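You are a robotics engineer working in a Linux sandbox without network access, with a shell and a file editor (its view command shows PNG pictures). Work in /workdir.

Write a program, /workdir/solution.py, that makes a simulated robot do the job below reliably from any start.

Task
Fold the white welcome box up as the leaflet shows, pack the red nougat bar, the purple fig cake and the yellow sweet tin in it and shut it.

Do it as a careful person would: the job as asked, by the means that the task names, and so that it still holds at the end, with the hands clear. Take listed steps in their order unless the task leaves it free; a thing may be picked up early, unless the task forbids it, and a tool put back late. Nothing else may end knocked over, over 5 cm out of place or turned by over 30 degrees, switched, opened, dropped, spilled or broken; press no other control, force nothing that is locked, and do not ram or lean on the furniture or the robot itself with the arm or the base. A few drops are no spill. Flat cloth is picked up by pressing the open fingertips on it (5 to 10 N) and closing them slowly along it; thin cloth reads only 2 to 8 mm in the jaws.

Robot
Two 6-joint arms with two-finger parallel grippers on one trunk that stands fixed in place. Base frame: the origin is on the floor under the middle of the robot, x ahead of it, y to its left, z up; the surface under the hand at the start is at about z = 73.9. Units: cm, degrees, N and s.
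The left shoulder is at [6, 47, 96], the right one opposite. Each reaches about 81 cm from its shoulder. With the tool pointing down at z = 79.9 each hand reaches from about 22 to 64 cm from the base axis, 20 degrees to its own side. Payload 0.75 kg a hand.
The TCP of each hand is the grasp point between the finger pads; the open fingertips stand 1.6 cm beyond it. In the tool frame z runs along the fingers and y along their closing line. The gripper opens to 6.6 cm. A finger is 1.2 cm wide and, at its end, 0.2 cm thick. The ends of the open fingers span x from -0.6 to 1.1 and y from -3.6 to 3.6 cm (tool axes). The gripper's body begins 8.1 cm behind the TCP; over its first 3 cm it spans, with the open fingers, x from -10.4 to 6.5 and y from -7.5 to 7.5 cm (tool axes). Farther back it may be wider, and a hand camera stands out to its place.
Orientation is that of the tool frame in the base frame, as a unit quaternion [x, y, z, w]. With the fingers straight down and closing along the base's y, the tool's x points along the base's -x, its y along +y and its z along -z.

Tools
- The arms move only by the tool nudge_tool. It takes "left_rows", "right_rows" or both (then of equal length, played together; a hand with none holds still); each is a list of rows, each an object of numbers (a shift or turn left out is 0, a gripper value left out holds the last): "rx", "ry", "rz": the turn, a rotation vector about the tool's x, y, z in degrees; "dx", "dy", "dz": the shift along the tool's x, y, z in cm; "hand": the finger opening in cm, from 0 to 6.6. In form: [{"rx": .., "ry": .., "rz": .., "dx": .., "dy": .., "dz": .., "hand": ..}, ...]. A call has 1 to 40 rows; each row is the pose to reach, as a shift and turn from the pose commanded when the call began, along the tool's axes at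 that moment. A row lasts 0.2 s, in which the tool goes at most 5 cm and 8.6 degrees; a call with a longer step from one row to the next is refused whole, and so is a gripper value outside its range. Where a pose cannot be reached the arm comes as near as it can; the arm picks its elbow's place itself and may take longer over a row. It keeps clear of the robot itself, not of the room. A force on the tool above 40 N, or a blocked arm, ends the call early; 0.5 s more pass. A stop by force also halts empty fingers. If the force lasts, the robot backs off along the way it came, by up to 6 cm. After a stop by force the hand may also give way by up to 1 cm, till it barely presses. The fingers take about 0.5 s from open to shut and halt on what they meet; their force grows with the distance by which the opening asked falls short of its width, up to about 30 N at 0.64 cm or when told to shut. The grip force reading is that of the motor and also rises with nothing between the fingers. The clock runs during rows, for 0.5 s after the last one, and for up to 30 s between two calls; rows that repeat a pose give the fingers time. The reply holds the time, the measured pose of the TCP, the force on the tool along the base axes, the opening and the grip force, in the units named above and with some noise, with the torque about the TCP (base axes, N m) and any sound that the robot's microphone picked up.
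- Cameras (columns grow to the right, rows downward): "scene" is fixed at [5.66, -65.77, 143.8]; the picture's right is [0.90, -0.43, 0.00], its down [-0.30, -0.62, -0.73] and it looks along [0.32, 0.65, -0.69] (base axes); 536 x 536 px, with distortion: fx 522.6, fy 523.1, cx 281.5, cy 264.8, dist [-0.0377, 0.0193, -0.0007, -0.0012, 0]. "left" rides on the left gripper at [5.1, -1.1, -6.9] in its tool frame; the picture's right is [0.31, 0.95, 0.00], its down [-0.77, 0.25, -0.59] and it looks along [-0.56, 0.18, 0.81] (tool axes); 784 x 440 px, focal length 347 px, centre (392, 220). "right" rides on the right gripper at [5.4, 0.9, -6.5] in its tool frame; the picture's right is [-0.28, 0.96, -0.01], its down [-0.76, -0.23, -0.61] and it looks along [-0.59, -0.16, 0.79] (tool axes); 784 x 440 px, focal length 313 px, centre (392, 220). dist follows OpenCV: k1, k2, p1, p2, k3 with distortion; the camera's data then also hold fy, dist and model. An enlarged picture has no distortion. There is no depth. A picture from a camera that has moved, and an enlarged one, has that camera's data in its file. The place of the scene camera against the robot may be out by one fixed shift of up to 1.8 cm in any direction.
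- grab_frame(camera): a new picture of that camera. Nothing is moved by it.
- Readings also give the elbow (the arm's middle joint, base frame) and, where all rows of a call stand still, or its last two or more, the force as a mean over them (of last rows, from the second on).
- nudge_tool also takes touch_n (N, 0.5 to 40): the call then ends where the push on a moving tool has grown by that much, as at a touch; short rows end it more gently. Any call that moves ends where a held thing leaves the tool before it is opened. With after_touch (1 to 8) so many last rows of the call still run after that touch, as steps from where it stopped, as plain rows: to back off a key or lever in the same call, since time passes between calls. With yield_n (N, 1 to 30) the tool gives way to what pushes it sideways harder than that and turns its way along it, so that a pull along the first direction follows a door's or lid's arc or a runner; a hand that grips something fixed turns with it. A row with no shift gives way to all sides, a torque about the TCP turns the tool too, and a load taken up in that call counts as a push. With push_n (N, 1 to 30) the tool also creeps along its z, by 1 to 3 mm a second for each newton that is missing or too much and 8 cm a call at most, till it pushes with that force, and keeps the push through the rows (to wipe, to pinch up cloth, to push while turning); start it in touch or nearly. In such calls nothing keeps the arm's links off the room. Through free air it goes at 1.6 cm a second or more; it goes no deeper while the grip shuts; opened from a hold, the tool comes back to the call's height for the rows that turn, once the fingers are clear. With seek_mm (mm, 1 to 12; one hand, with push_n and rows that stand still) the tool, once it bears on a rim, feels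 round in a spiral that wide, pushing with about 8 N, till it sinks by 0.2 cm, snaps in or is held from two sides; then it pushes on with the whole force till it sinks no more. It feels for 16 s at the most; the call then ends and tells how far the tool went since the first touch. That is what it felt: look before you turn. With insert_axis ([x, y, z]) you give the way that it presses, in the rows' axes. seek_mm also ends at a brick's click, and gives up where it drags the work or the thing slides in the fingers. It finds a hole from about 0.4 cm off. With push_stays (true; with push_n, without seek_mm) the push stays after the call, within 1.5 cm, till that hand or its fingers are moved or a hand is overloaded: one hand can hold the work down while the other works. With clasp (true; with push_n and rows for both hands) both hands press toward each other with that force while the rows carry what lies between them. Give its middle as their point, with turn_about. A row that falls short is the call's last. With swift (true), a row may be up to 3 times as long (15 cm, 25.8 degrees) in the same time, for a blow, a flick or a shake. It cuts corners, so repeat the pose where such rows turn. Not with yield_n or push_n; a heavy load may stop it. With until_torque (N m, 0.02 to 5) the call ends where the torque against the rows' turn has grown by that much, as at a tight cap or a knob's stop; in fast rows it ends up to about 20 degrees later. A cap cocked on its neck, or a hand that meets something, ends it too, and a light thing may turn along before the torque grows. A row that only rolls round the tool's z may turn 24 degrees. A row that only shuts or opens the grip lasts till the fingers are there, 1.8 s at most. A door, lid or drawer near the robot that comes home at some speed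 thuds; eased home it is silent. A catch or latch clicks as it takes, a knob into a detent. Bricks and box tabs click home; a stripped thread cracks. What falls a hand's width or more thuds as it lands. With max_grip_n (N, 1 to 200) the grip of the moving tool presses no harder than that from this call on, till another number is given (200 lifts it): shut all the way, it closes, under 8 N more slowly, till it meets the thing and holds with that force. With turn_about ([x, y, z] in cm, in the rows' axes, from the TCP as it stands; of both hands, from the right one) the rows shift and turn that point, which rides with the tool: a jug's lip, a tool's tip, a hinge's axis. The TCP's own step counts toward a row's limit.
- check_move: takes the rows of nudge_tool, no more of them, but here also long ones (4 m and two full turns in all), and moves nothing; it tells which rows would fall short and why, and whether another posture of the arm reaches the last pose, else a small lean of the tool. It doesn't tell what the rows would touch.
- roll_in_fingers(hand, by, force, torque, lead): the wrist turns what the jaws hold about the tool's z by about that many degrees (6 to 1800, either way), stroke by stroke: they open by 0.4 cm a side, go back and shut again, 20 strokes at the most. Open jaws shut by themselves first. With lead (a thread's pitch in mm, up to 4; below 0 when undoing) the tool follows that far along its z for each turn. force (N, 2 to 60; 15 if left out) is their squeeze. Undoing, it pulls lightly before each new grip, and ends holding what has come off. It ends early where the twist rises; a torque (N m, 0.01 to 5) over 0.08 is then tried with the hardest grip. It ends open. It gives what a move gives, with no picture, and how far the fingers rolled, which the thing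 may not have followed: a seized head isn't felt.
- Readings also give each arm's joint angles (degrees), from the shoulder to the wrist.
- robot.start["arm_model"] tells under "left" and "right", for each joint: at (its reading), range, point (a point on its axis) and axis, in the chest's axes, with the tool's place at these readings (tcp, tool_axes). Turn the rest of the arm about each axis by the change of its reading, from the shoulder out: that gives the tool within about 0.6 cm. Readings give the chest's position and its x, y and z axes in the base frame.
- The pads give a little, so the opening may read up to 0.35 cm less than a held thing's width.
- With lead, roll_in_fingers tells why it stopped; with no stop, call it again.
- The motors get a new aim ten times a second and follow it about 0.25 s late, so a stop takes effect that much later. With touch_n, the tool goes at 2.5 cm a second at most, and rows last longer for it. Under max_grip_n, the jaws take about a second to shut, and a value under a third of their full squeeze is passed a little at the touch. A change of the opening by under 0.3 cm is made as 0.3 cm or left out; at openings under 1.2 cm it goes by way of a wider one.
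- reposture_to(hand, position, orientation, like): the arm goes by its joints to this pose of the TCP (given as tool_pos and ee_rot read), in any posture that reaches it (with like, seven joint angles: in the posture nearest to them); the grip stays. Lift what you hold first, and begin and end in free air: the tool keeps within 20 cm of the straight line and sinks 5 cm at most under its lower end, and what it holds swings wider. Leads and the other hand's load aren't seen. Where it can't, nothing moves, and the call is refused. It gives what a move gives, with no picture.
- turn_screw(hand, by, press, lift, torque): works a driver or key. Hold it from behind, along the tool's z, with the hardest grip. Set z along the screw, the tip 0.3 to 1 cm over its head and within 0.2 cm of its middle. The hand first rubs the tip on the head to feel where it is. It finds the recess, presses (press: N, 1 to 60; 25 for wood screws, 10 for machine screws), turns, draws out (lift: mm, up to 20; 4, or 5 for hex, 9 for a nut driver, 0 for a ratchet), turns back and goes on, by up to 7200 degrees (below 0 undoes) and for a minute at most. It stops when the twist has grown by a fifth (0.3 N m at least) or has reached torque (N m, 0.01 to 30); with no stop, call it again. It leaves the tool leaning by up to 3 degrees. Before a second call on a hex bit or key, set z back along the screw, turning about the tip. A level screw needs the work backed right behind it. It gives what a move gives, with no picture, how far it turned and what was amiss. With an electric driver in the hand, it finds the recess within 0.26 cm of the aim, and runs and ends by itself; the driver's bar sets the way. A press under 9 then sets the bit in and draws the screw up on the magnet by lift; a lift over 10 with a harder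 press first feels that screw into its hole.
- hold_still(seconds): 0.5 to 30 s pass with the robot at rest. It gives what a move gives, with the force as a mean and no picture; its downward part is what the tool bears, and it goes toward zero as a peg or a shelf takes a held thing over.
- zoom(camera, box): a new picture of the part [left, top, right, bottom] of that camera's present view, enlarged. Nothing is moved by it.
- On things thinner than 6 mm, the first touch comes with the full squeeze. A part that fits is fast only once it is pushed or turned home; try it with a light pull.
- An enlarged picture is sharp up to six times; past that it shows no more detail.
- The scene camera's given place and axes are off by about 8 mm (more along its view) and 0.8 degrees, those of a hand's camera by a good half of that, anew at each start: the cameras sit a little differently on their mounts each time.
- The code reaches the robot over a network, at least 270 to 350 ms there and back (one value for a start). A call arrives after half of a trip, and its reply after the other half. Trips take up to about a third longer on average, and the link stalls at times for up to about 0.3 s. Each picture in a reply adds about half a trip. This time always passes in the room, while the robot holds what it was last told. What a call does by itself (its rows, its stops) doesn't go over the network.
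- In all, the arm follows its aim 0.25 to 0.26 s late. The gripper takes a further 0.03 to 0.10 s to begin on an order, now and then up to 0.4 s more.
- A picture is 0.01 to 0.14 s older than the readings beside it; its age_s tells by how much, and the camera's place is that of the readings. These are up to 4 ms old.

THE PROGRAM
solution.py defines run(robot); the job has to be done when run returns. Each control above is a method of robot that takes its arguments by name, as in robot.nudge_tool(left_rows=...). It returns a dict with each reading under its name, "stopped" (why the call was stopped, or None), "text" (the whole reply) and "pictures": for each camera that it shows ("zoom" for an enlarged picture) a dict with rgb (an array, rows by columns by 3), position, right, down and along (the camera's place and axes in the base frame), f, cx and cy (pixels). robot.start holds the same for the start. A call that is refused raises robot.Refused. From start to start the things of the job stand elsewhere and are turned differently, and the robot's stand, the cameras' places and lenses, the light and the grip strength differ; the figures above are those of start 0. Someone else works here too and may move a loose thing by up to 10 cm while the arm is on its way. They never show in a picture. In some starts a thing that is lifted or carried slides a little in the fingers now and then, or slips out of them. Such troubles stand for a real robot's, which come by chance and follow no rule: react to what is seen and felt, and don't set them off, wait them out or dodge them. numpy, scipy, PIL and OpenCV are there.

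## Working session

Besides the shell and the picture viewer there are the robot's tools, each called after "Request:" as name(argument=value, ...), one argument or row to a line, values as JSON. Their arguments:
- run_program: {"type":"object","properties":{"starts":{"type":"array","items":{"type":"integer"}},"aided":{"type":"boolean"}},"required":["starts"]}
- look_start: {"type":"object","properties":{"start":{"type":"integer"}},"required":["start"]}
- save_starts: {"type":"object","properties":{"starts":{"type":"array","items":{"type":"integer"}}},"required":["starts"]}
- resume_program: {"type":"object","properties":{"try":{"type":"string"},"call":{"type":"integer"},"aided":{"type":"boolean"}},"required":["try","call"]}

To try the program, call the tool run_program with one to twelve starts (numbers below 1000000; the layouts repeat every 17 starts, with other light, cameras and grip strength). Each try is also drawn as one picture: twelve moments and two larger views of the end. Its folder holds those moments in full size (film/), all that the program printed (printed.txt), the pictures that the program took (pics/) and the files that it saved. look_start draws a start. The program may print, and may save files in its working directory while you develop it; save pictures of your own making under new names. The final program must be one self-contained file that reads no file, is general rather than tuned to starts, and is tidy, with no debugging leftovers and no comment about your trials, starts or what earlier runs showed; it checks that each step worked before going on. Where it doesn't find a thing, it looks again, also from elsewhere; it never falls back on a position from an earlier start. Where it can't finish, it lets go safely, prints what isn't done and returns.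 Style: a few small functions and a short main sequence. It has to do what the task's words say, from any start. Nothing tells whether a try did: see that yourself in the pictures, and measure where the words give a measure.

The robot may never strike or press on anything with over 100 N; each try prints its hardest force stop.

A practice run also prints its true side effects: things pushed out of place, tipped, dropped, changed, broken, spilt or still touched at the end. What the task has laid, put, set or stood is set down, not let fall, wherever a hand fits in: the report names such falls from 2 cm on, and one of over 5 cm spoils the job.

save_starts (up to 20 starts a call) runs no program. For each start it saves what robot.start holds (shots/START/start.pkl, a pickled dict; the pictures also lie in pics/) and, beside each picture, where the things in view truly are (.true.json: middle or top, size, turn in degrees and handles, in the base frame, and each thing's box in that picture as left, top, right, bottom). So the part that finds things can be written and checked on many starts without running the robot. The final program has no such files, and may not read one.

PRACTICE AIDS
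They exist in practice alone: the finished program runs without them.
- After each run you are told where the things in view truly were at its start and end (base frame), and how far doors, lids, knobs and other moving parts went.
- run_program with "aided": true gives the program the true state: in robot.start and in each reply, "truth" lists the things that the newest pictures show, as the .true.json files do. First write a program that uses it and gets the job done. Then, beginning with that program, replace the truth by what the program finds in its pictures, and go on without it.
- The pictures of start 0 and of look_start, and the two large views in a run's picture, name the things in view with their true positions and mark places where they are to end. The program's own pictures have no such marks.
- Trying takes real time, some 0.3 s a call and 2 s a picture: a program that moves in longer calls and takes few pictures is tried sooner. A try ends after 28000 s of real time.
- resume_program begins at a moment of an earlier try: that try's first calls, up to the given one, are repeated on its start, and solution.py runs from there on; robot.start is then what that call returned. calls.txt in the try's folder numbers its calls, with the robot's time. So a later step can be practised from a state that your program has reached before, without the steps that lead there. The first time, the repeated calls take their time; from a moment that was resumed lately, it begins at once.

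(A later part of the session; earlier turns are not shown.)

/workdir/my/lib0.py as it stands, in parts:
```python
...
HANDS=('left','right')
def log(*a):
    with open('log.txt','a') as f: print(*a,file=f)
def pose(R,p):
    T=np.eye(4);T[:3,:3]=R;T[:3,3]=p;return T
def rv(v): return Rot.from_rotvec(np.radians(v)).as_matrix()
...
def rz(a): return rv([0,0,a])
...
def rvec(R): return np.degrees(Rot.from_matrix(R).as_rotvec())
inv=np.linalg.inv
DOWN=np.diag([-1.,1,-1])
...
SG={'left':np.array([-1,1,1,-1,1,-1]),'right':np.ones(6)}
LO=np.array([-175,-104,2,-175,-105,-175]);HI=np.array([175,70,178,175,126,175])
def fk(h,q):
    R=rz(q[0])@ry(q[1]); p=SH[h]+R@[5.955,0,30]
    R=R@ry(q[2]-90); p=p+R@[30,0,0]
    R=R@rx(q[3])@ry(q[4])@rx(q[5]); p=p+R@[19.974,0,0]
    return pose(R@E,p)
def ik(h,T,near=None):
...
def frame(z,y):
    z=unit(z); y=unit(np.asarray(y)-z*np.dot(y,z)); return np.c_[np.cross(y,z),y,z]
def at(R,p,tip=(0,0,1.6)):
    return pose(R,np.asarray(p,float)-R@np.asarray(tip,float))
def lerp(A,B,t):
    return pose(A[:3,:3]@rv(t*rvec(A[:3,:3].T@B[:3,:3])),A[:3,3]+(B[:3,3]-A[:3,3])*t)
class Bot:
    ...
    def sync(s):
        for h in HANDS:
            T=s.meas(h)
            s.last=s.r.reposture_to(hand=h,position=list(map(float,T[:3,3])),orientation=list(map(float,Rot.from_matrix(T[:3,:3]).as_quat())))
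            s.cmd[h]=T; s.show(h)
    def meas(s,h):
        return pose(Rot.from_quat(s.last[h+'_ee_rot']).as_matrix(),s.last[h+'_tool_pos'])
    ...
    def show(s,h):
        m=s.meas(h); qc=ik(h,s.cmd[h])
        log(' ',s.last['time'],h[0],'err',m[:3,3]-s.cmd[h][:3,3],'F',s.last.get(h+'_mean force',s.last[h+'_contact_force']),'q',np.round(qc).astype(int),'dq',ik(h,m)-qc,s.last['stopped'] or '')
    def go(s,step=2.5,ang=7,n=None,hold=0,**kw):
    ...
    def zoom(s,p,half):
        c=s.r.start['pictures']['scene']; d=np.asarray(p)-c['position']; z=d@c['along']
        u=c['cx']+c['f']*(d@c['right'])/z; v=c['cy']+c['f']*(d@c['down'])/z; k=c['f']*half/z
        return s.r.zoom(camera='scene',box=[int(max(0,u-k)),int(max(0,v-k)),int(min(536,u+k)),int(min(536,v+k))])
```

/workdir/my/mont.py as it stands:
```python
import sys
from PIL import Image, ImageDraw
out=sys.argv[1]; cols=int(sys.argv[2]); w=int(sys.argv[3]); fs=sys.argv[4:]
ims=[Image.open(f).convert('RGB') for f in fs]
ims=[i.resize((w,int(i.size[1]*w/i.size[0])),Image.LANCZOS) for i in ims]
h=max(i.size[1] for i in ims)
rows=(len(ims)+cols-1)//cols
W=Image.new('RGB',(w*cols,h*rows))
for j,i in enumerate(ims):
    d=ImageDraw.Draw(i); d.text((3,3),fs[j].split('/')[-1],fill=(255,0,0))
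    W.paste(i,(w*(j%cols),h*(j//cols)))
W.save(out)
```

View /workdir/my/m.png

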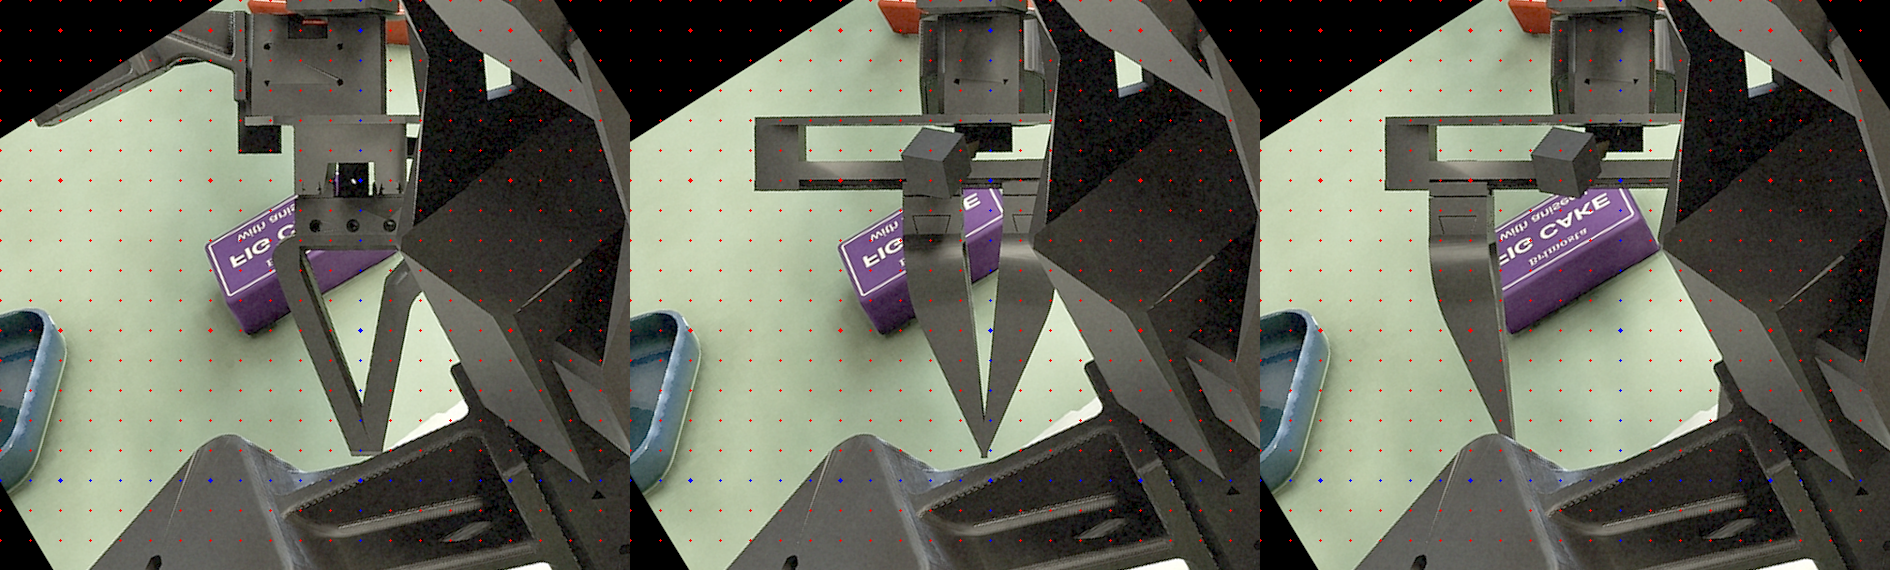

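```bash
cd /workdir && cat >> my/lib0.py <<'EOF'
    def path(s,hold=1,step=2.0,ang=7,quiet=False,**kw):
        tg={h:kw.pop(h) for h in HANDS if h in kw}
        tg={h:(w if isinstance(w,list) else [w]) for h,w in tg.items()}
        gr={h:kw.pop(h[0]+'g',s.grip[h]) for h in tg}
        if not hasattr(s,'des'):
            s.des={h:s.meas(h) for h in HANDS}; s.sgn={h:np.zeros(6) for h in HANDS}
        K=len(next(iter(tg.values()))); P={h:[] for h in tg}; prev=dict(s.des)
        for k in range(K):
            N=1
            for h in tg:
                D=inv(prev[h])@tg[h][k]
                N=max(N,int(np.ceil(np.linalg.norm(D[:3,3])/step)),int(np.ceil(np.linalg.norm(rvec(D[:3,:3]))/(ang-1.5))))
            for h in tg:
                P[h]+=[lerp(prev[h],tg[h][k],i/N) for i in range(1,N+1)]; prev[h]=tg[h][k]
        C={}
        for h in tg:
            q0=ik(h,s.des[h]); C[h]=[]
            for T in P[h]+[P[h][-1]]*hold:
                q=ik(h,T); s.sgn[h]=np.clip(s.sgn[h]+(q-q0)/0.1,-1,1); q0=q
                C[h].append(fk(h,q-s.sag[h]+s.fric[h]*s.sgn[h]))
            s.des[h]=tg[h][-1]
        n=len(C[h])
        for a in range(0,n,40):
            for h in tg:
                I=inv(s.cmd[h])
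                kw[h+'_rows']=[dict(zip(('dx','dy','dz','rx','ry','rz','hand'),map(float,[*(I@T)[:3,3],*rvec((I@T)[:3,:3]),gr[h]]))) for T in C[h][a:a+40]]
                s.cmd[h]=C[h][a:a+40][-1]; s.grip[h]=gr[h]
            s.last=s.r.nudge_tool(**kw)
        for h in tg:
            m=s.meas(h)
            if not quiet or s.last['stopped']: log(' ',s.last['time'],h[0],'tip',m[:3,3]+1.6*m[:3,2],'err',m[:3,3]-s.des[h][:3,3],'F',s.last[h+'_contact_force'],'dq',ik(h,m)-ik(h,s.des[h]),s.last['stopped'] or '')
    def calib(s,L,R):
        T={'left':L,'right':R}; s.go(**T); d={h:[] for h in HANDS}
        for k in (-1,1):
            s.go(n=3,**{h:fk(h,ik(h,T[h])+k*np.array([3,3,3,3,3,3])) for h in HANDS})
            s.go(n=4,hold=1,**T)
            for h in HANDS: d[h].append(ik(h,s.meas(h))-ik(h,T[h]))
        s.sag={h:(d[h][0]+d[h][1])/2 for h in HANDS}; s.fric={h:(d[h][1]-d[h][0])/2 for h in HANDS}
        log('sag',s.sag,'fric',s.fric)
    def tr(s,r=None):
        t={x['name'][18:]:x for x in (r or s.last)['truth'] if x['name'].startswith('white')}
        log('   TRUTH',t.get('',{}).get('centre'),t.get('',{}).get('yaw'),t.get('',{}).get('tilt'),{n:x['now'] for n,x in t.items() if abs(x.get('now',0))>0.6})
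        return t
EOF
cat my/lib0.py > solution.py; cat >> solution.py <<'EOF'
def run(robot):
    b=Bot(robot); b.sync()
    C=np.array([31.9,-5.5,73.7])
    RL=frame([0.15,-0.6,-1],[1,0,0]); RR=frame([-0.15,0.25,-1],[1,0,0])
    b.calib(at(RL,C+[-2,4,12]),at(RR,C+[15.5,-3,12]))
    b.path(left=at(RL,C+[-2,4,3]),right=at(RR,C+[15.5,-3,3]),lg=0,rg=0)
    b.path(left=at(RL,C+[-2,4,-0.5]),right=at(RR,C+[15.5,-3,-0.2]),step=.5)
    robot.grab_frame(camera='right'); robot.grab_frame(camera='left'); b.zoom(C+[5,0,0],14)
    b.path(right=at(RR,C+[12.6,-3,-0.1]),step=.5); b.tr()
    def arc(a,r=4.5): return at(RR,C+[8.15+r*np.cos(np.radians(a)),-3,r*np.sin(np.radians(a))])
    for a in (10,25,45):
        b.path(right=arc(a),step=.4); b.tr()
        b.zoom(C+[5,0,0],14)
    robot.grab_frame(camera='right'); robot.grab_frame(camera='left')
EOF
```

```text
(no output)
```

Request:
run_program(
  starts=[11],
  aided=true,
)

```text
start 11: the program ran to its end; ended at 29 s after 21 calls; force stops 0; side effects: gift is still touched; picture: runs/005_start11/film.png
truly, at the start (base frame, cm): white welcome box middle [31.9, -5.5, 73.8], turned -180.0 degrees; red nougat bar middle [23.4, 24.8, 74.6], turned -79.0 degrees; white welcome box inside top [31.9, -5.7, 74.0], turned -180.0 degrees; purple fig cake middle [32.1, 43.4, 74.7], turned -91.0 degrees; yellow sweet tin middle [33.0, 29.5, 74.7], turned 93.0 degrees; white welcome box left side middle [42.6, -5.5, 73.8], turned to -0.0 degrees (shut 90.0, open 0.0); white welcome box front wall middle [31.9, 5.7, 73.8], turned to -0.0 degrees (shut 90.0, open 0.0); white welcome box left front ear middle [42.6, 5.7, 73.8], turned to -0.0 degrees (shut 90.0, open 0.0); white welcome box wall top middle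 [31.9, 8.6, 73.8], turned to -0.0 degrees (shut 90.0, open 0.0); white welcome box back wall middle [31.9, -16.8, 73.8], turned to -0.0 degrees (shut 90.0, open 0.0); white welcome box right side middle [21.2, -5.5, 73.8], turned to -0.0 degrees (shut 90.0, open 0.0); white welcome box left back ear middle [42.6, -16.7, 73.8], turned to 0.0 degrees (shut 90.0, open 0.0); white welcome box inner wall middle [31.9, 11.4, 73.8], turned to -0.0 degrees (shut 90.0, open 0.0); white welcome box right front ear middle [21.2, 5.7, 73.8], turned to -0.0 degrees (shut 90.0, open 0.0); tennis ball middle [55.2, 31.5, 77.4], turned 118.0 degrees; white welcome box right back ear middle [21.2, -16.7, 73.8], turned to 0.0 degrees (shut 90.0, open 0.0)
truly, at the end (base frame, cm): white welcome box middle [32.3, -6.4, 73.8], turned -180.0 degrees; white welcome box inside top [32.3, -6.6, 74.0], turned -180.0 degrees; purple fig cake middle [32.1, 43.4, 74.7], turned -91.0 degrees; yellow sweet tin middle [33.0, 29.5, 74.7], turned 93.0 degrees; white welcome box left side middle [43.0, -6.4, 73.9], turned to 0.0 degrees (shut 90.0, open 0.0); white welcome box front wall middle [32.3, 4.8, 73.9], turned to 0.0 degrees (shut 90.0, open 0.0); white welcome box right side middle [21.6, -6.4, 73.9], turned to 0.0 degrees (shut 90.0, open 0.0); white welcome box left back ear middle [43.0, -17.6, 73.9], turned to 0.0 degrees (shut 90.0, open 0.0); white welcome box wall top middle [32.3, 7.7, 73.9], turned to -0.0 degrees (shut 90.0, open 0.0); white welcome box right front ear middle [21.6, 4.8, 73.9], turned to 0.0 degrees (shut 90.0, open 0.0); white welcome box inner wall middle [32.3, 10.6, 73.9], turned to -0.0 degrees (shut 90.0, open 0.0); white welcome box left front ear middle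 [43.0, 4.9, 73.9], turned to 0.0 degrees (shut 90.0, open 0.0); white welcome box back wall middle [32.3, -17.6, 73.8], turned to 0.0 degrees (shut 90.0, open 0.0); white welcome box right back ear middle [21.6, -17.6, 73.9], turned to 0.0 degrees (shut 90.0, open 0.0); white welcome box left lid wing middle [42.0, -28.6, 73.9], turned to 0.0 degrees (shut 90.0, open 0.0); white welcome box lid middle [32.3, -28.3, 73.8], turned to -0.0 degrees (shut 90.0, open 0.0)
truly, parts that move: white welcome box left side turns from 90 (shut) to 0 (open) degrees: -0 at the start, -0 to -0 on the way, 0 at the end; white welcome box front wall turns from 90 (shut) to 0 (open) degrees: -0 at the start, -0 to -0 on the way, 0 at the end; white welcome box left front ear turns from 90 (shut) to 0 (open) degrees: -0 at the start, -0 to -0 on the way, 0 at the end; white welcome box wall top turns from 90 (shut) to 0 (open) degrees: -0 at the start, -0 to -0 on the way, -0 at the end; white welcome box back wall turns from 90 (shut) to 0 (open) degrees: -0 at the start, -0 to -0 on the way, 0 at the end; white welcome box right side turns from 90 (shut) to 0 (open) degrees: -0 at the start, -0 to -0 on the way, 0 at the end; white welcome box left back ear turns from 90 (shut) to 0 (open) degrees: 0 at the start, 0 to 0 on the way, 0 at the end; white welcome box inner wall turns from 90 (shut) to 0 (open) degrees: -0 at the start, -0 to -0 on the way, -0 at the end
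```

```bash
cd /workdir && cat > my/last.sh <<'EOF'
#!/bin/bash
ls -d /workdir/runs/*/ | sort | tail -1
EOF
chmod +x my/last.sh; d=$(my/last.sh); tail -n +13 $d/log.txt; python3 my/mont.py my/m.png 4 480 $d/pics/*zoom.png $(ls $d/pics/*{right,left}.png | grep -v 000_)
```

```text
sag {'left': array([-0.04,  1.04,  0.57,  0.33,  0.19, -0.19]), 'right': array([ 0.01,  1.36,  0.65, -0.11,  0.02, -0.01])} fric {'left': array([ 0.12,  0.74,  0.2 ,  0.38,  0.5 , -0.17]), 'right': array([0.01, 1.07, 0.04, 0.29, 0.35, 0.05])}
  14.8 l tip [30.12 -1.79 76.92] err [ 0.21 -0.28  0.21] F [0.9, 0.4, 3.3] dq [ 0.04  0.05 -0.33 -0.83 -0.4   0.03] 
  14.8 r tip [47.72 -8.23 76.87] err [0.31 0.25 0.16] F [1.8, 0.3, 3.5] dq [-0.02  0.29 -0.89  0.14 -0.04  0.12] 
  17.2 l tip [30.52 -2.36 74.68] err [ 0.59 -0.82  1.45] F [-4.6, 9.5, 17.9] dq [ 0.1  -1.06 -0.88  0.21 -0.06 -0.82] 
  17.2 r tip [47.66 -8.26 73.72] err [0.25 0.22 0.21] F [1.2, 0.7, 3.0] dq [-0.01  0.05 -0.52  0.16 -0.16  0.08] 
  20.9 r tip [44.97 -8.24 74.01] err [0.46 0.24 0.4 ] F [13.6, 9.5, -7.1] dq [-0.14  0.16 -1.18  0.03  0.43 -0.07] 
   TRUTH [32.2, -6.3, 73.8] -180.0 0 {}
  22.5 r tip [44.81 -8.4  74.82] err [0.32 0.09 0.34] F [9.1, 8.0, -6.2] dq [-0.13 -0.18 -0.36 -0.01 -0.06 -0.18] 
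   TRUTH [32.2, -6.3, 73.8] -180.0 0 {}
  24.8 r tip [44.6  -8.41 76.02] err [0.46 0.08 0.42] F [13.1, 9.2, -6.3] dq [-0.23 -0.05 -0.8  -0.07  0.26 -0.17] 
   TRUTH [32.3, -6.3, 73.8] -180.0 0 {}
  27.2 r tip [43.75 -8.31 77.31] err [0.51 0.18 0.43] F [11.9, 9.9, -6.3] dq [-0.19  0.13 -1.18 -0.11  0.44 -0.05] 
   TRUTH [32.3, -6.4, 73.8] -180.0 0 {}
```

View /workdir/my/m.png

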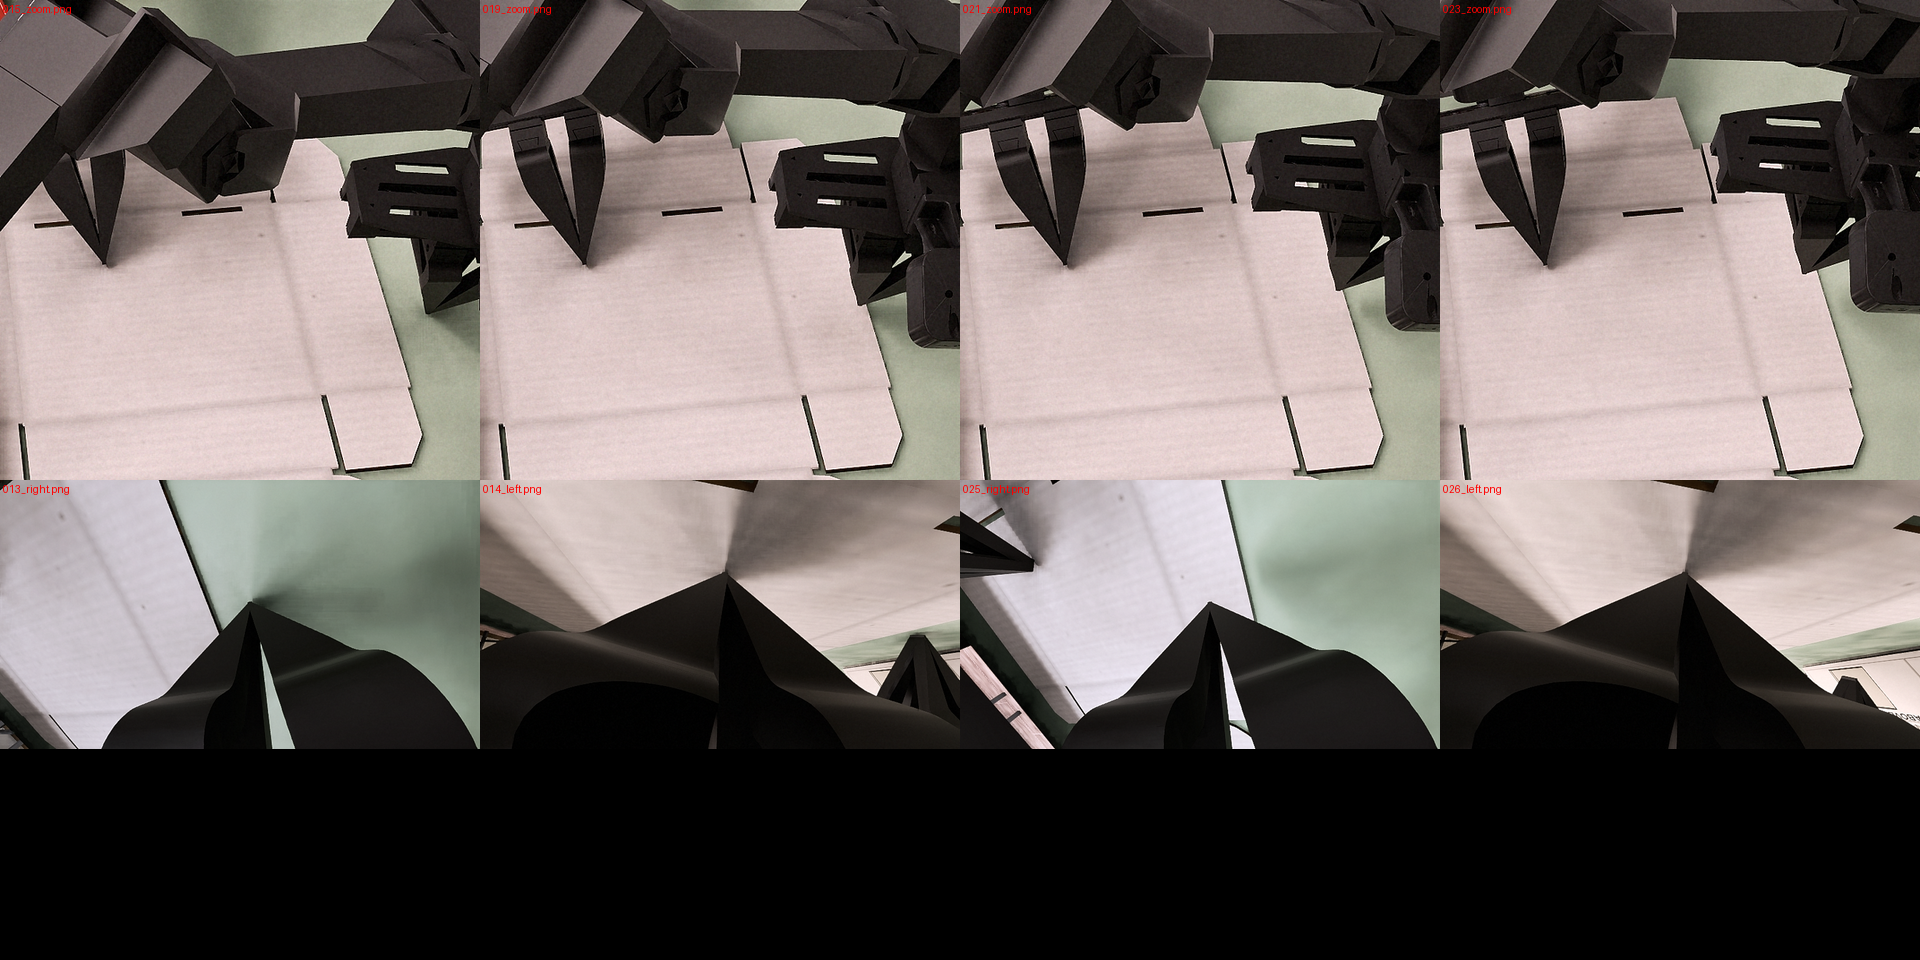

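```bash
cd /workdir && cat my/lib0.py > solution.py; cat >> solution.py <<'EOF'
def run(robot):
    b=Bot(robot); b.sync()
    t=b.tr(robot.start); C=np.array(t['']['centre'])
    park={'left':pose(DOWN,[30,50,100]),'right':pose(rz(-60)@DOWN,[12,-72,100])}
    b.go(lg=0,rg=0,**park)
    Z=[]
    for dx in (-7,7):
        for dy in (13,0,-13,-27):
            Z.append(b.zoom(C+[dx,dy,0],9)['pictures']['zoom'])
    pickle.dump(Z,open('tiles.pkl','wb'))
    rng=np.random.default_rng(0); D=[]
    for h in ('right','left'):
        n=0
        while n<36:
            sg=1 if h=='left' else -1
            R=rv([rng.uniform(-15,40)*-sg,rng.uniform(-30,25),0])@rz(rng.uniform(-130,130))@DOWN
            P=C+[rng.uniform(-3,12),rng.uniform(-8,8)+sg*6,rng.uniform(9,22)]
            T=at(R,P); q=ik(h,T)
            cam=T[:3,3]+R@[5.3,0,-6.7]; al=R@[-.58,0,.81]; hit=cam+al*(C[2]-cam[2])/al[2]-C
            if al[2]>-.6 or abs(hit[0])>14 or not -22<hit[1]<14: continue
            if np.linalg.norm(fk(h,q)-T)>.01 or (q<LO+8).any() or (q>HI-5).any() or q[2]<30 or q[4]<20: continue
            n+=1; b.go(hold=2,step=4,ang=8,**{h:T})
            r=robot.grab_frame(camera=h); c=dict(r['pictures'][h]); c['rgb']=cv2.imencode('.png',c['rgb'])[1]
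            D.append(dict(h=h,cmd=T,last={k:v for k,v in b.last.items() if k.startswith(h)},pic=c))
        b.go(**{h:park[h]})
    pickle.dump(dict(D=D,t=t),open('cal.pkl','wb'))
EOF
```

```text
(no output)
```

Request:
run_program(
  starts=[11],
  aided=true,
)

```text
start 11: the program ran to its end; ended at 244 s after 157 calls; force stops 3, the hardest at 48 N; side effects: gift flap is still touched; picture: runs/006_start11/film.png
truly, at the start (base frame, cm): white welcome box middle [31.9, -5.5, 73.8], turned -180.0 degrees; red nougat bar middle [23.4, 24.8, 74.6], turned -79.0 degrees; white welcome box inside top [31.9, -5.7, 74.0], turned -180.0 degrees; purple fig cake middle [32.1, 43.4, 74.7], turned -91.0 degrees; yellow sweet tin middle [33.0, 29.5, 74.7], turned 93.0 degrees; white welcome box left side middle [42.6, -5.5, 73.8], turned to -0.0 degrees (shut 90.0, open 0.0); white welcome box front wall middle [31.9, 5.7, 73.8], turned to -0.0 degrees (shut 90.0, open 0.0); white welcome box left front ear middle [42.6, 5.7, 73.8], turned to -0.0 degrees (shut 90.0, open 0.0); white welcome box wall top middle [31.9, 8.6, 73.8], turned to -0.0 degrees (shut 90.0, open 0.0); white welcome box back wall middle [31.9, -16.8, 73.8], turned to -0.0 degrees (shut 90.0, open 0.0); white welcome box right side middle [21.2, -5.5, 73.8], turned to -0.0 degrees (shut 90.0, open 0.0); white welcome box left back ear middle [42.6, -16.7, 73.8], turned to 0.0 degrees (shut 90.0, open 0.0); white welcome box inner wall middle [31.9, 11.4, 73.8], turned to -0.0 degrees (shut 90.0, open 0.0); white welcome box right front ear middle [21.2, 5.7, 73.8], turned to -0.0 degrees (shut 90.0, open 0.0); tennis ball middle [55.2, 31.5, 77.4], turned 118.0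 degrees; white welcome box right back ear middle [21.2, -16.7, 73.8], turned to 0.0 degrees (shut 90.0, open 0.0)
truly, at the end (base frame, cm): white welcome box middle [34.8, -3.6, 73.9], turned -177.0 degrees; red nougat bar middle [23.4, 24.8, 74.6], turned -79.0 degrees; white welcome box inside top [34.8, -3.8, 74.0], turned -177.0 degrees; purple fig cake middle [32.1, 43.4, 74.7], turned -91.0 degrees; yellow sweet tin middle [33.0, 29.5, 74.7], turned 93.0 degrees; white welcome box lid flap middle [36.5, -35.8, 73.8], turned to -0.0 degrees (shut 90.0, open 0.0); white welcome box left lid wing middle [45.6, -25.4, 73.9], turned to 0.1 degrees (shut 90.0, open 0.0); white welcome box lid middle [35.9, -25.5, 73.9], turned to -0.0 degrees (shut 90.0, open 0.0); white welcome box left back ear middle [46.0, -14.2, 73.9], turned to 0.1 degrees (shut 90.0, open 0.0); white welcome box right lid wing middle [26.3, -26.4, 73.9], turned to 0.1 degrees (shut 90.0, open 0.0); white welcome box back wall middle [35.4, -14.9, 73.9], turned to -0.0 degrees (shut 90.0, open 0.0); white welcome box right back ear middle [24.7, -15.4, 73.9], turned to 0.1 degrees (shut 90.0, open 0.0); white welcome box right front ear middle [23.5, 7.0, 73.9], turned to -0.0 degrees (shut 90.0, open 0.0); white welcome box right side middle [24.1, -4.2, 73.9], turned to 0.0 degrees (shut 90.0, open 0.0); box leaflet middle [68.8, -12.6, 87.0], turned -78.0 degrees; white welcome box left side middle [45.5, -3.1, 73.9], turned to 0.1 degrees (shut 90.0, open 0.0)
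truly, parts that move: white welcome box left side turns from 90 (shut) to 0 (open) degrees: -0 at the start, -0 to 0.1 on the way, 0.1 at the end; white welcome box front wall turns from 90 (shut) to 0 (open) degrees: -0 at the start, -0 to -0 on the way, -0 at the end; white welcome box left front ear turns from 90 (shut) to 0 (open) degrees: -0 at the start, -0 to -0 on the way, -0 at the end; white welcome box wall top turns from 90 (shut) to 0 (open) degrees: -0 at the start, -0 to -0 on the way, 0 at the end; white welcome box back wall turns from 90 (shut) to 0 (open) degrees: -0 at the start, -0 to -0 on the way, -0 at the end; white welcome box right side turns from 90 (shut) to 0 (open) degrees: -0 at the start, -0 to -0 on the way, 0 at the end; white welcome box left back ear turns from 90 (shut) to 0 (open) degrees: 0 at the start, 0 to 0.1 on the way, 0.1 at the end; white welcome box inner wall turns from 90 (shut) to 0 (open) degrees: -0 at the start, -0 to -0 on the way, 0 at the end
```

```bash
cd /workdir; cat > my/tiles.py <<'EOF'
import pickle,numpy as np,cv2
Z=pickle.load(open('runs/006_start11/tiles.pkl','rb'))
S=30; g=np.mgrid[-16*S:16*S,-38*S:23*S]/S
P=np.stack([g[0]+31.9,g[1]-5.5,0*g[0]+74.0],-1)
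W=np.zeros(g.shape[1:]+(3,),'uint8')
for c in Z:
    d=P-c['position']; z=d@c['along']; u=(c['cx']+c['f']*(d@c['right'])/z).astype('f'); v=(c['cy']+c['f']*(d@c['down'])/z).astype('f')
    im=cv2.remap(c['rgb'],u,v,cv2.INTER_CUBIC); m=(u>2)&(u<533)&(v>2)&(v<533); W[m]=im[m]
cv2.imwrite('my/top.png',W[...,::-1])
EOF
python3 my/tiles.py
```

```text
(no output)
```

View /workdir/my/top.png

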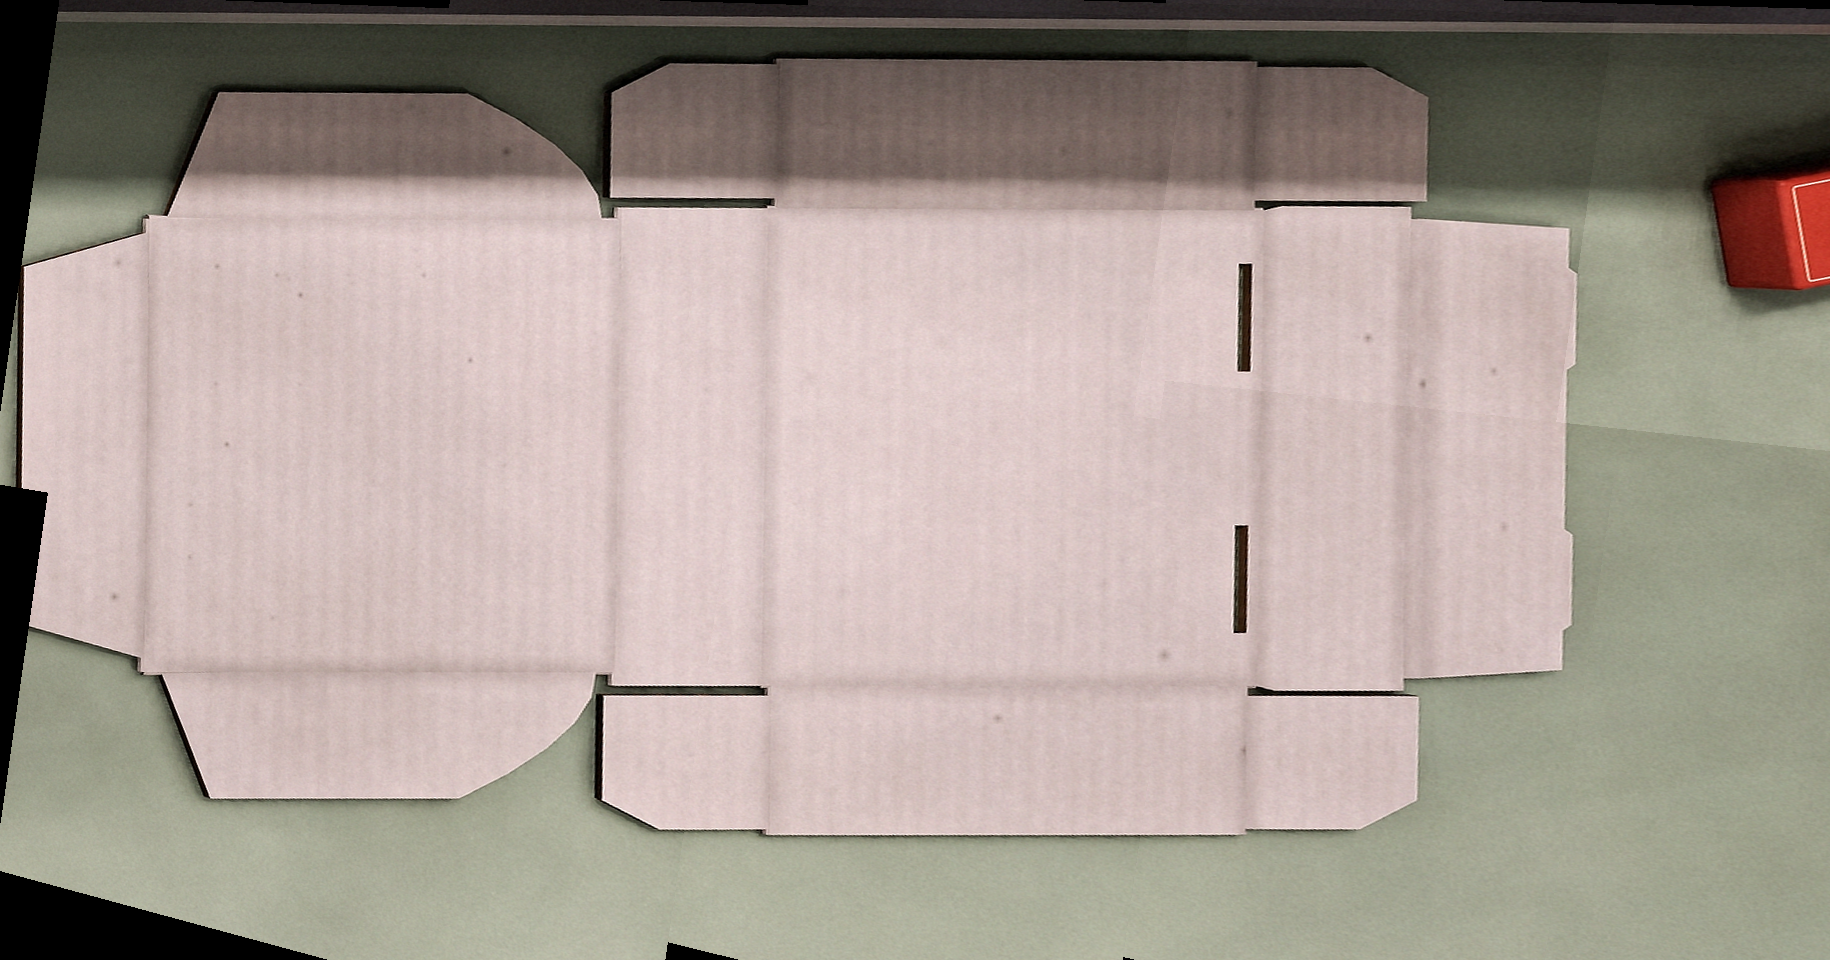

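```bash
cd /workdir && awk 'NR>4' runs/006_start11/log.txt | cut -c1-210 | awk '{print NR, $0}' | sed -n '1,6p' ; python3 - <<'EOF'
import pickle,numpy as np,sys
sys.path.insert(0,'my'); from lib0 import *
D=pickle.load(open('runs/006_start11/cal.pkl','rb'))['D']
print([ (i,round(float(np.linalg.norm(d['cmd'][:3,3]-d['last'][d['h']+'_tool_pos'])),1)) for i,d in enumerate(D) if np.linalg.norm(d['cmd'][:3,3]-d['last'][d['h']+'_tool_pos'])>3])
for i,d in enumerate(D):
    h=d['h'];q=np.delete(d['last'][h+'_joint angles'],2)*SG[h]
    if abs(q-ik(h,d['cmd'])).max()>5 and (i==0 or ok): print(i,q,ik(h,d['cmd']),ik(h,D[i-1]['cmd']))
    ok=abs(q-ik(h,d['cmd'])).max()<=5
from scipy.optimize import least_squares
A=[(777,59),(1257,62),(775,64),(670,64),(611,93),(610,198),(773,199),(1257,67),(1371,68),(1428,97),(1427,201),(1256,201),(1263,210),(1280,206),(1411,207),(1411,219),(1569,229),(1568,269),(1577,274),(1576,365),(1567,369),(1238,264),(1252,264),(1251,371),(1237,371),(768,207),(618,207),(617,217),(149,215),(602,217),(598,195),(581,170),(552,143),(515,117),(468,94),(218,93),(170,215),(146,232),(24,267)]
B=[(763,835),(1246,834),(763,829),(659,829),(602,800),(604,696),(766,695),(1246,829),(1360,829),(1417,800),(1419,696),(1249,696),(1256,687),(1272,691),(1403,691),(1404,679),(1562,669),(1563,630),(1572,625),(1573,535),(1564,530),(1233,633),(1247,633),(1248,526),(1235,526),(762,686),(610,686),(611,674),(141,673),(594,675),(590,698),(573,724),(545,750),(508,776),(460,798),(210,797),(163,675),(140,657),(18,623)]
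A=(np.array(A)[:,::-1]-[447.5,1010])/30;B=(np.array(B)[:,::-1]-[447.5,1010])/30
def H(p,X):
    M=np.eye(3)+np.r_[p,0].reshape(3,3); Y=np.c_[X,np.ones(len(X))]@M.T; return Y[:,:2]/Y[:,2:]
def res(p):
    a,b=H(p,A),H(p,B)
    return np.r_[(a*[-1,1]-b).ravel(),b[0]-[13.3,-8.3],b[1]-[13.3,8.3],b[14,1]-13.77,b[26,1]+13.77,b[28,1]+30.07,b[28,0]-b[27,0]]
r=least_squares(res,np.zeros(8)); print(abs(r.fun).max()); print(np.round((H(r.x,A)*[-1,1]+H(r.x,B))/2,2).tolist())
EOF
grep -n stopped runs/006_start11/log.txt | cut -c150-500
```

```text
1   8.9 r err [-0.09  0.51 -0.47] F [-2.0, 5.6, -2.2] q [-77 -18 120   0  78 -17] dq [ 0.15 -0.08  1.   -0.11  0.13  0.28] 
2   17.5 r err [-0.4  -0.48 -0.7 ] F [-5.94, -5.11, 1.18] q [ 42  20 102  18  38 125] dq [-0.23  0.19  0.97  0.46  0.12 -0.8 ] 
3   23.4 r err [-0.17 -0.34 -0.7 ] F [-9.36, -12.88, 0.67] q [ 55  49  55   7  94 -21] dq [-0.04  0.43  0.76 -0.07 -0.17  0.21] 
4   29.5 r err [-0.54  0.7  -2.03] F [6.8, 8.7, -2.5] q [ 50  10 105 -13  48 164] dq [   3.31    4.43   -2.33   -5.83    3.64 -339.71] 
5   31.1 r err [ 5.48 -4.92 -5.31] F [6.9, 8.4, -2.1] q [ 50  32  64  14 101  86] dq [   3.43  -17.29   37.87  -33.69  -49.09 -261.  ] 
6   32.7 r err [ 0.45 -4.59 -6.13] F [7.4, 10.3, -1.4] q [42 32 64 22 95 42] dq [  11.84  -17.4    39.14  -42.49  -43.82 -217.37] 
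[(3, 9.1), (4, 7.7), (5, 19.0), (6, 14.4), (7, 12.7), (8, 12.8), (9, 10.0), (10, 11.3), (11, 10.8), (12, 8.8), (13, 4.6), (14, 9.0), (15, 15.1), (16, 8.7), (17, 11.5), (18, 3.5), (19, 10.7), (20, 10.0), (21, 13.9), (22, 18.1), (23, 12.5), (24, 16.8), (25, 8.2), (26, 6.1), (27, 8.0), (28, 9.7), (29, 13.0), (30, 6.9), (31, 13.3), (32, 20.9), (33, 11.1), (34, 21.8), (35, 20.5), (39, 6.0), (40, 8.1), (41, 15.6), (42, 7.0), (43, 9.1), (45, 7.1), (46, 8.7), (47, 8.1), (48, 10.6), (49, 11.4), (50, 15.6), (51, 9.1), (52, 7.4), (53, 4.0), (54, 5.6), (55, 11.4), (56, 13.7), (57, 13.1), (58, 12.6), (59, 13.1), (60, 13.0), (61, 13.9), (62, 22.4), (63, 13.3), (64, 32.0), (65, 16.3), (66, 23.4), (67, 18.8), (68, 28.3), (69, 27.9), (70, 18.8), (71, 29.9)]
2 [  53.6   14.8  102.3  -19.2   51.4 -175.5] [ 50.31  10.42 104.57 -13.4   47.85 164.23] [ 54.52  49.1   54.73   6.75  93.85 -20.72]
39 [-52.4  45.6  47.1  -5.3  81.1 175. ] [ -53.78   41.32   47.09   -9.59   75.96 -139.23] [-40.76  47.15  53.16 -17.14  86.87  70.12]
0.10136163087172001
[[13.34, -8.32], [13.26, 8.36], [13.15, -8.36], [13.15, -11.98], [12.15, -13.99], [8.56, -13.98], [8.53, -8.34], [13.09, 8.36], [13.07, 12.31], [12.07, 14.28], [8.5, 14.3], [8.5, 8.4], [8.19, 8.64], [8.33, 9.21], [8.31, 13.75], [7.9, 13.77], [7.55, 19.23], [6.2, 19.23], [6.03, 19.54], [2.92, 19.54], [2.76, 19.23], [6.34, 7.81], [6.34, 8.29], [2.66, 8.29], [2.66, 7.83], [8.23, -8.5], [8.24, -13.73], [7.86, -13.73], [7.88, -30.02], [7.87, -14.29], [8.65, -14.43], [9.52, -15.02], [10.44, -16.01], [11.33, -17.29], [12.11, -18.94], [12.11, -27.62], [7.91, -29.27], [7.31, -30.09], [6.13, -34.32]]
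and): the force on the tool passed its limit at 44 N (the readings are from after the stop); the commanded pose is now the measured one
right hand): the force on the tool passed its limit at 43 N (the readings are from after the stop); the commanded pose is now the measured one
in row 3 (right hand): the force on the tool passed its limit at 48 N (the readings are from after the stop); the commanded pose is now the measured one
```

```bash
cd /workdir && cat >> my/lib0.py <<'EOF'
    def jgo(s,hold=1,**kw):
        tg={h:kw.pop(h) for h in HANDS if h in kw}
        gr={h:kw.pop(h[0]+'g',s.grip[h]) for h in tg}
        N=1
        while True:
            C={h:[fk(h,ik(h,s.cmd[h])*(1-t)+ik(h,tg[h])*t) for t in np.linspace(0,1,N+1)] for h in tg}
            if all(np.linalg.norm((inv(A)@B)[:3,3])<4.5 and np.linalg.norm(rvec((inv(A)@B)[:3,:3]))<7 for h in tg for A,B in zip(C[h],C[h][1:])): break
            N+=1+N//8
        C={h:C[h][1:]+[C[h][-1]]*hold for h in C}
        for a in range(0,N+hold,15):
            for h in tg:
                I=inv(s.cmd[h])
                kw[h+'_rows']=[dict(zip(('dx','dy','dz','rx','ry','rz','hand'),map(float,[*(I@T)[:3,3],*rvec((I@T)[:3,:3]),gr[h]]))) for T in C[h][a:a+15]]
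                s.cmd[h]=C[h][a:a+15][-1]; s.grip[h]=gr[h]
            s.last=s.r.nudge_tool(**kw)
        for h in tg: s.show(h)
EOF
cat my/lib0.py > solution.py; cat >> solution.py <<'EOF'
def run(robot):
    b=Bot(robot); b.sync()
    t=b.tr(robot.start); C=np.array(t['']['centre'])
    park={'left':pose(DOWN,[30,50,100]),'right':pose(DOWN,[30,-55,100])}
    b.jgo(lg=0,rg=0,**park)
    rng=np.random.default_rng(0); D=[]
    for h in ('right','left'):
        Ts=[]
        while len(Ts)<30:
            sg=1 if h=='left' else -1
            R=rv([rng.uniform(-15,40)*-sg,rng.uniform(-30,25),0])@rz(rng.uniform(-180,180))@DOWN
            P=C+[rng.uniform(-3,12),rng.uniform(-8,8)+sg*6,rng.uniform(9,22)]
            T=at(R,P); q=ik(h,T)
            cam=T[:3,3]+R@[5.3,0,-6.7]; al=R@[-.58,0,.81]; hit=cam+al*(C[2]-cam[2])/al[2]-C
            if al[2]>-.6 or abs(hit[0])>14 or not -22<hit[1]<14: continue
            if np.linalg.norm(fk(h,q)-T)>.01 or (q<LO+8).any() or (q>HI-5).any() or q[2]<30 or q[4]<20: continue
            Ts.append(T)
        Ts.sort(key=lambda T:ik(h,T)[5])
        for T in Ts:
            b.jgo(hold=2,**{h:T})
            r=robot.grab_frame(camera=h); c=dict(r['pictures'][h]); c['rgb']=cv2.imencode('.png',c['rgb'])[1]
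            D.append(dict(h=h,cmd=T,last={k:v for k,v in b.last.items() if k.startswith(h)},pic=c))
        b.jgo(**{h:park[h]})
    pickle.dump(dict(D=D,t=t),open('cal.pkl','wb'))
EOF
```

```text
(no output)
```

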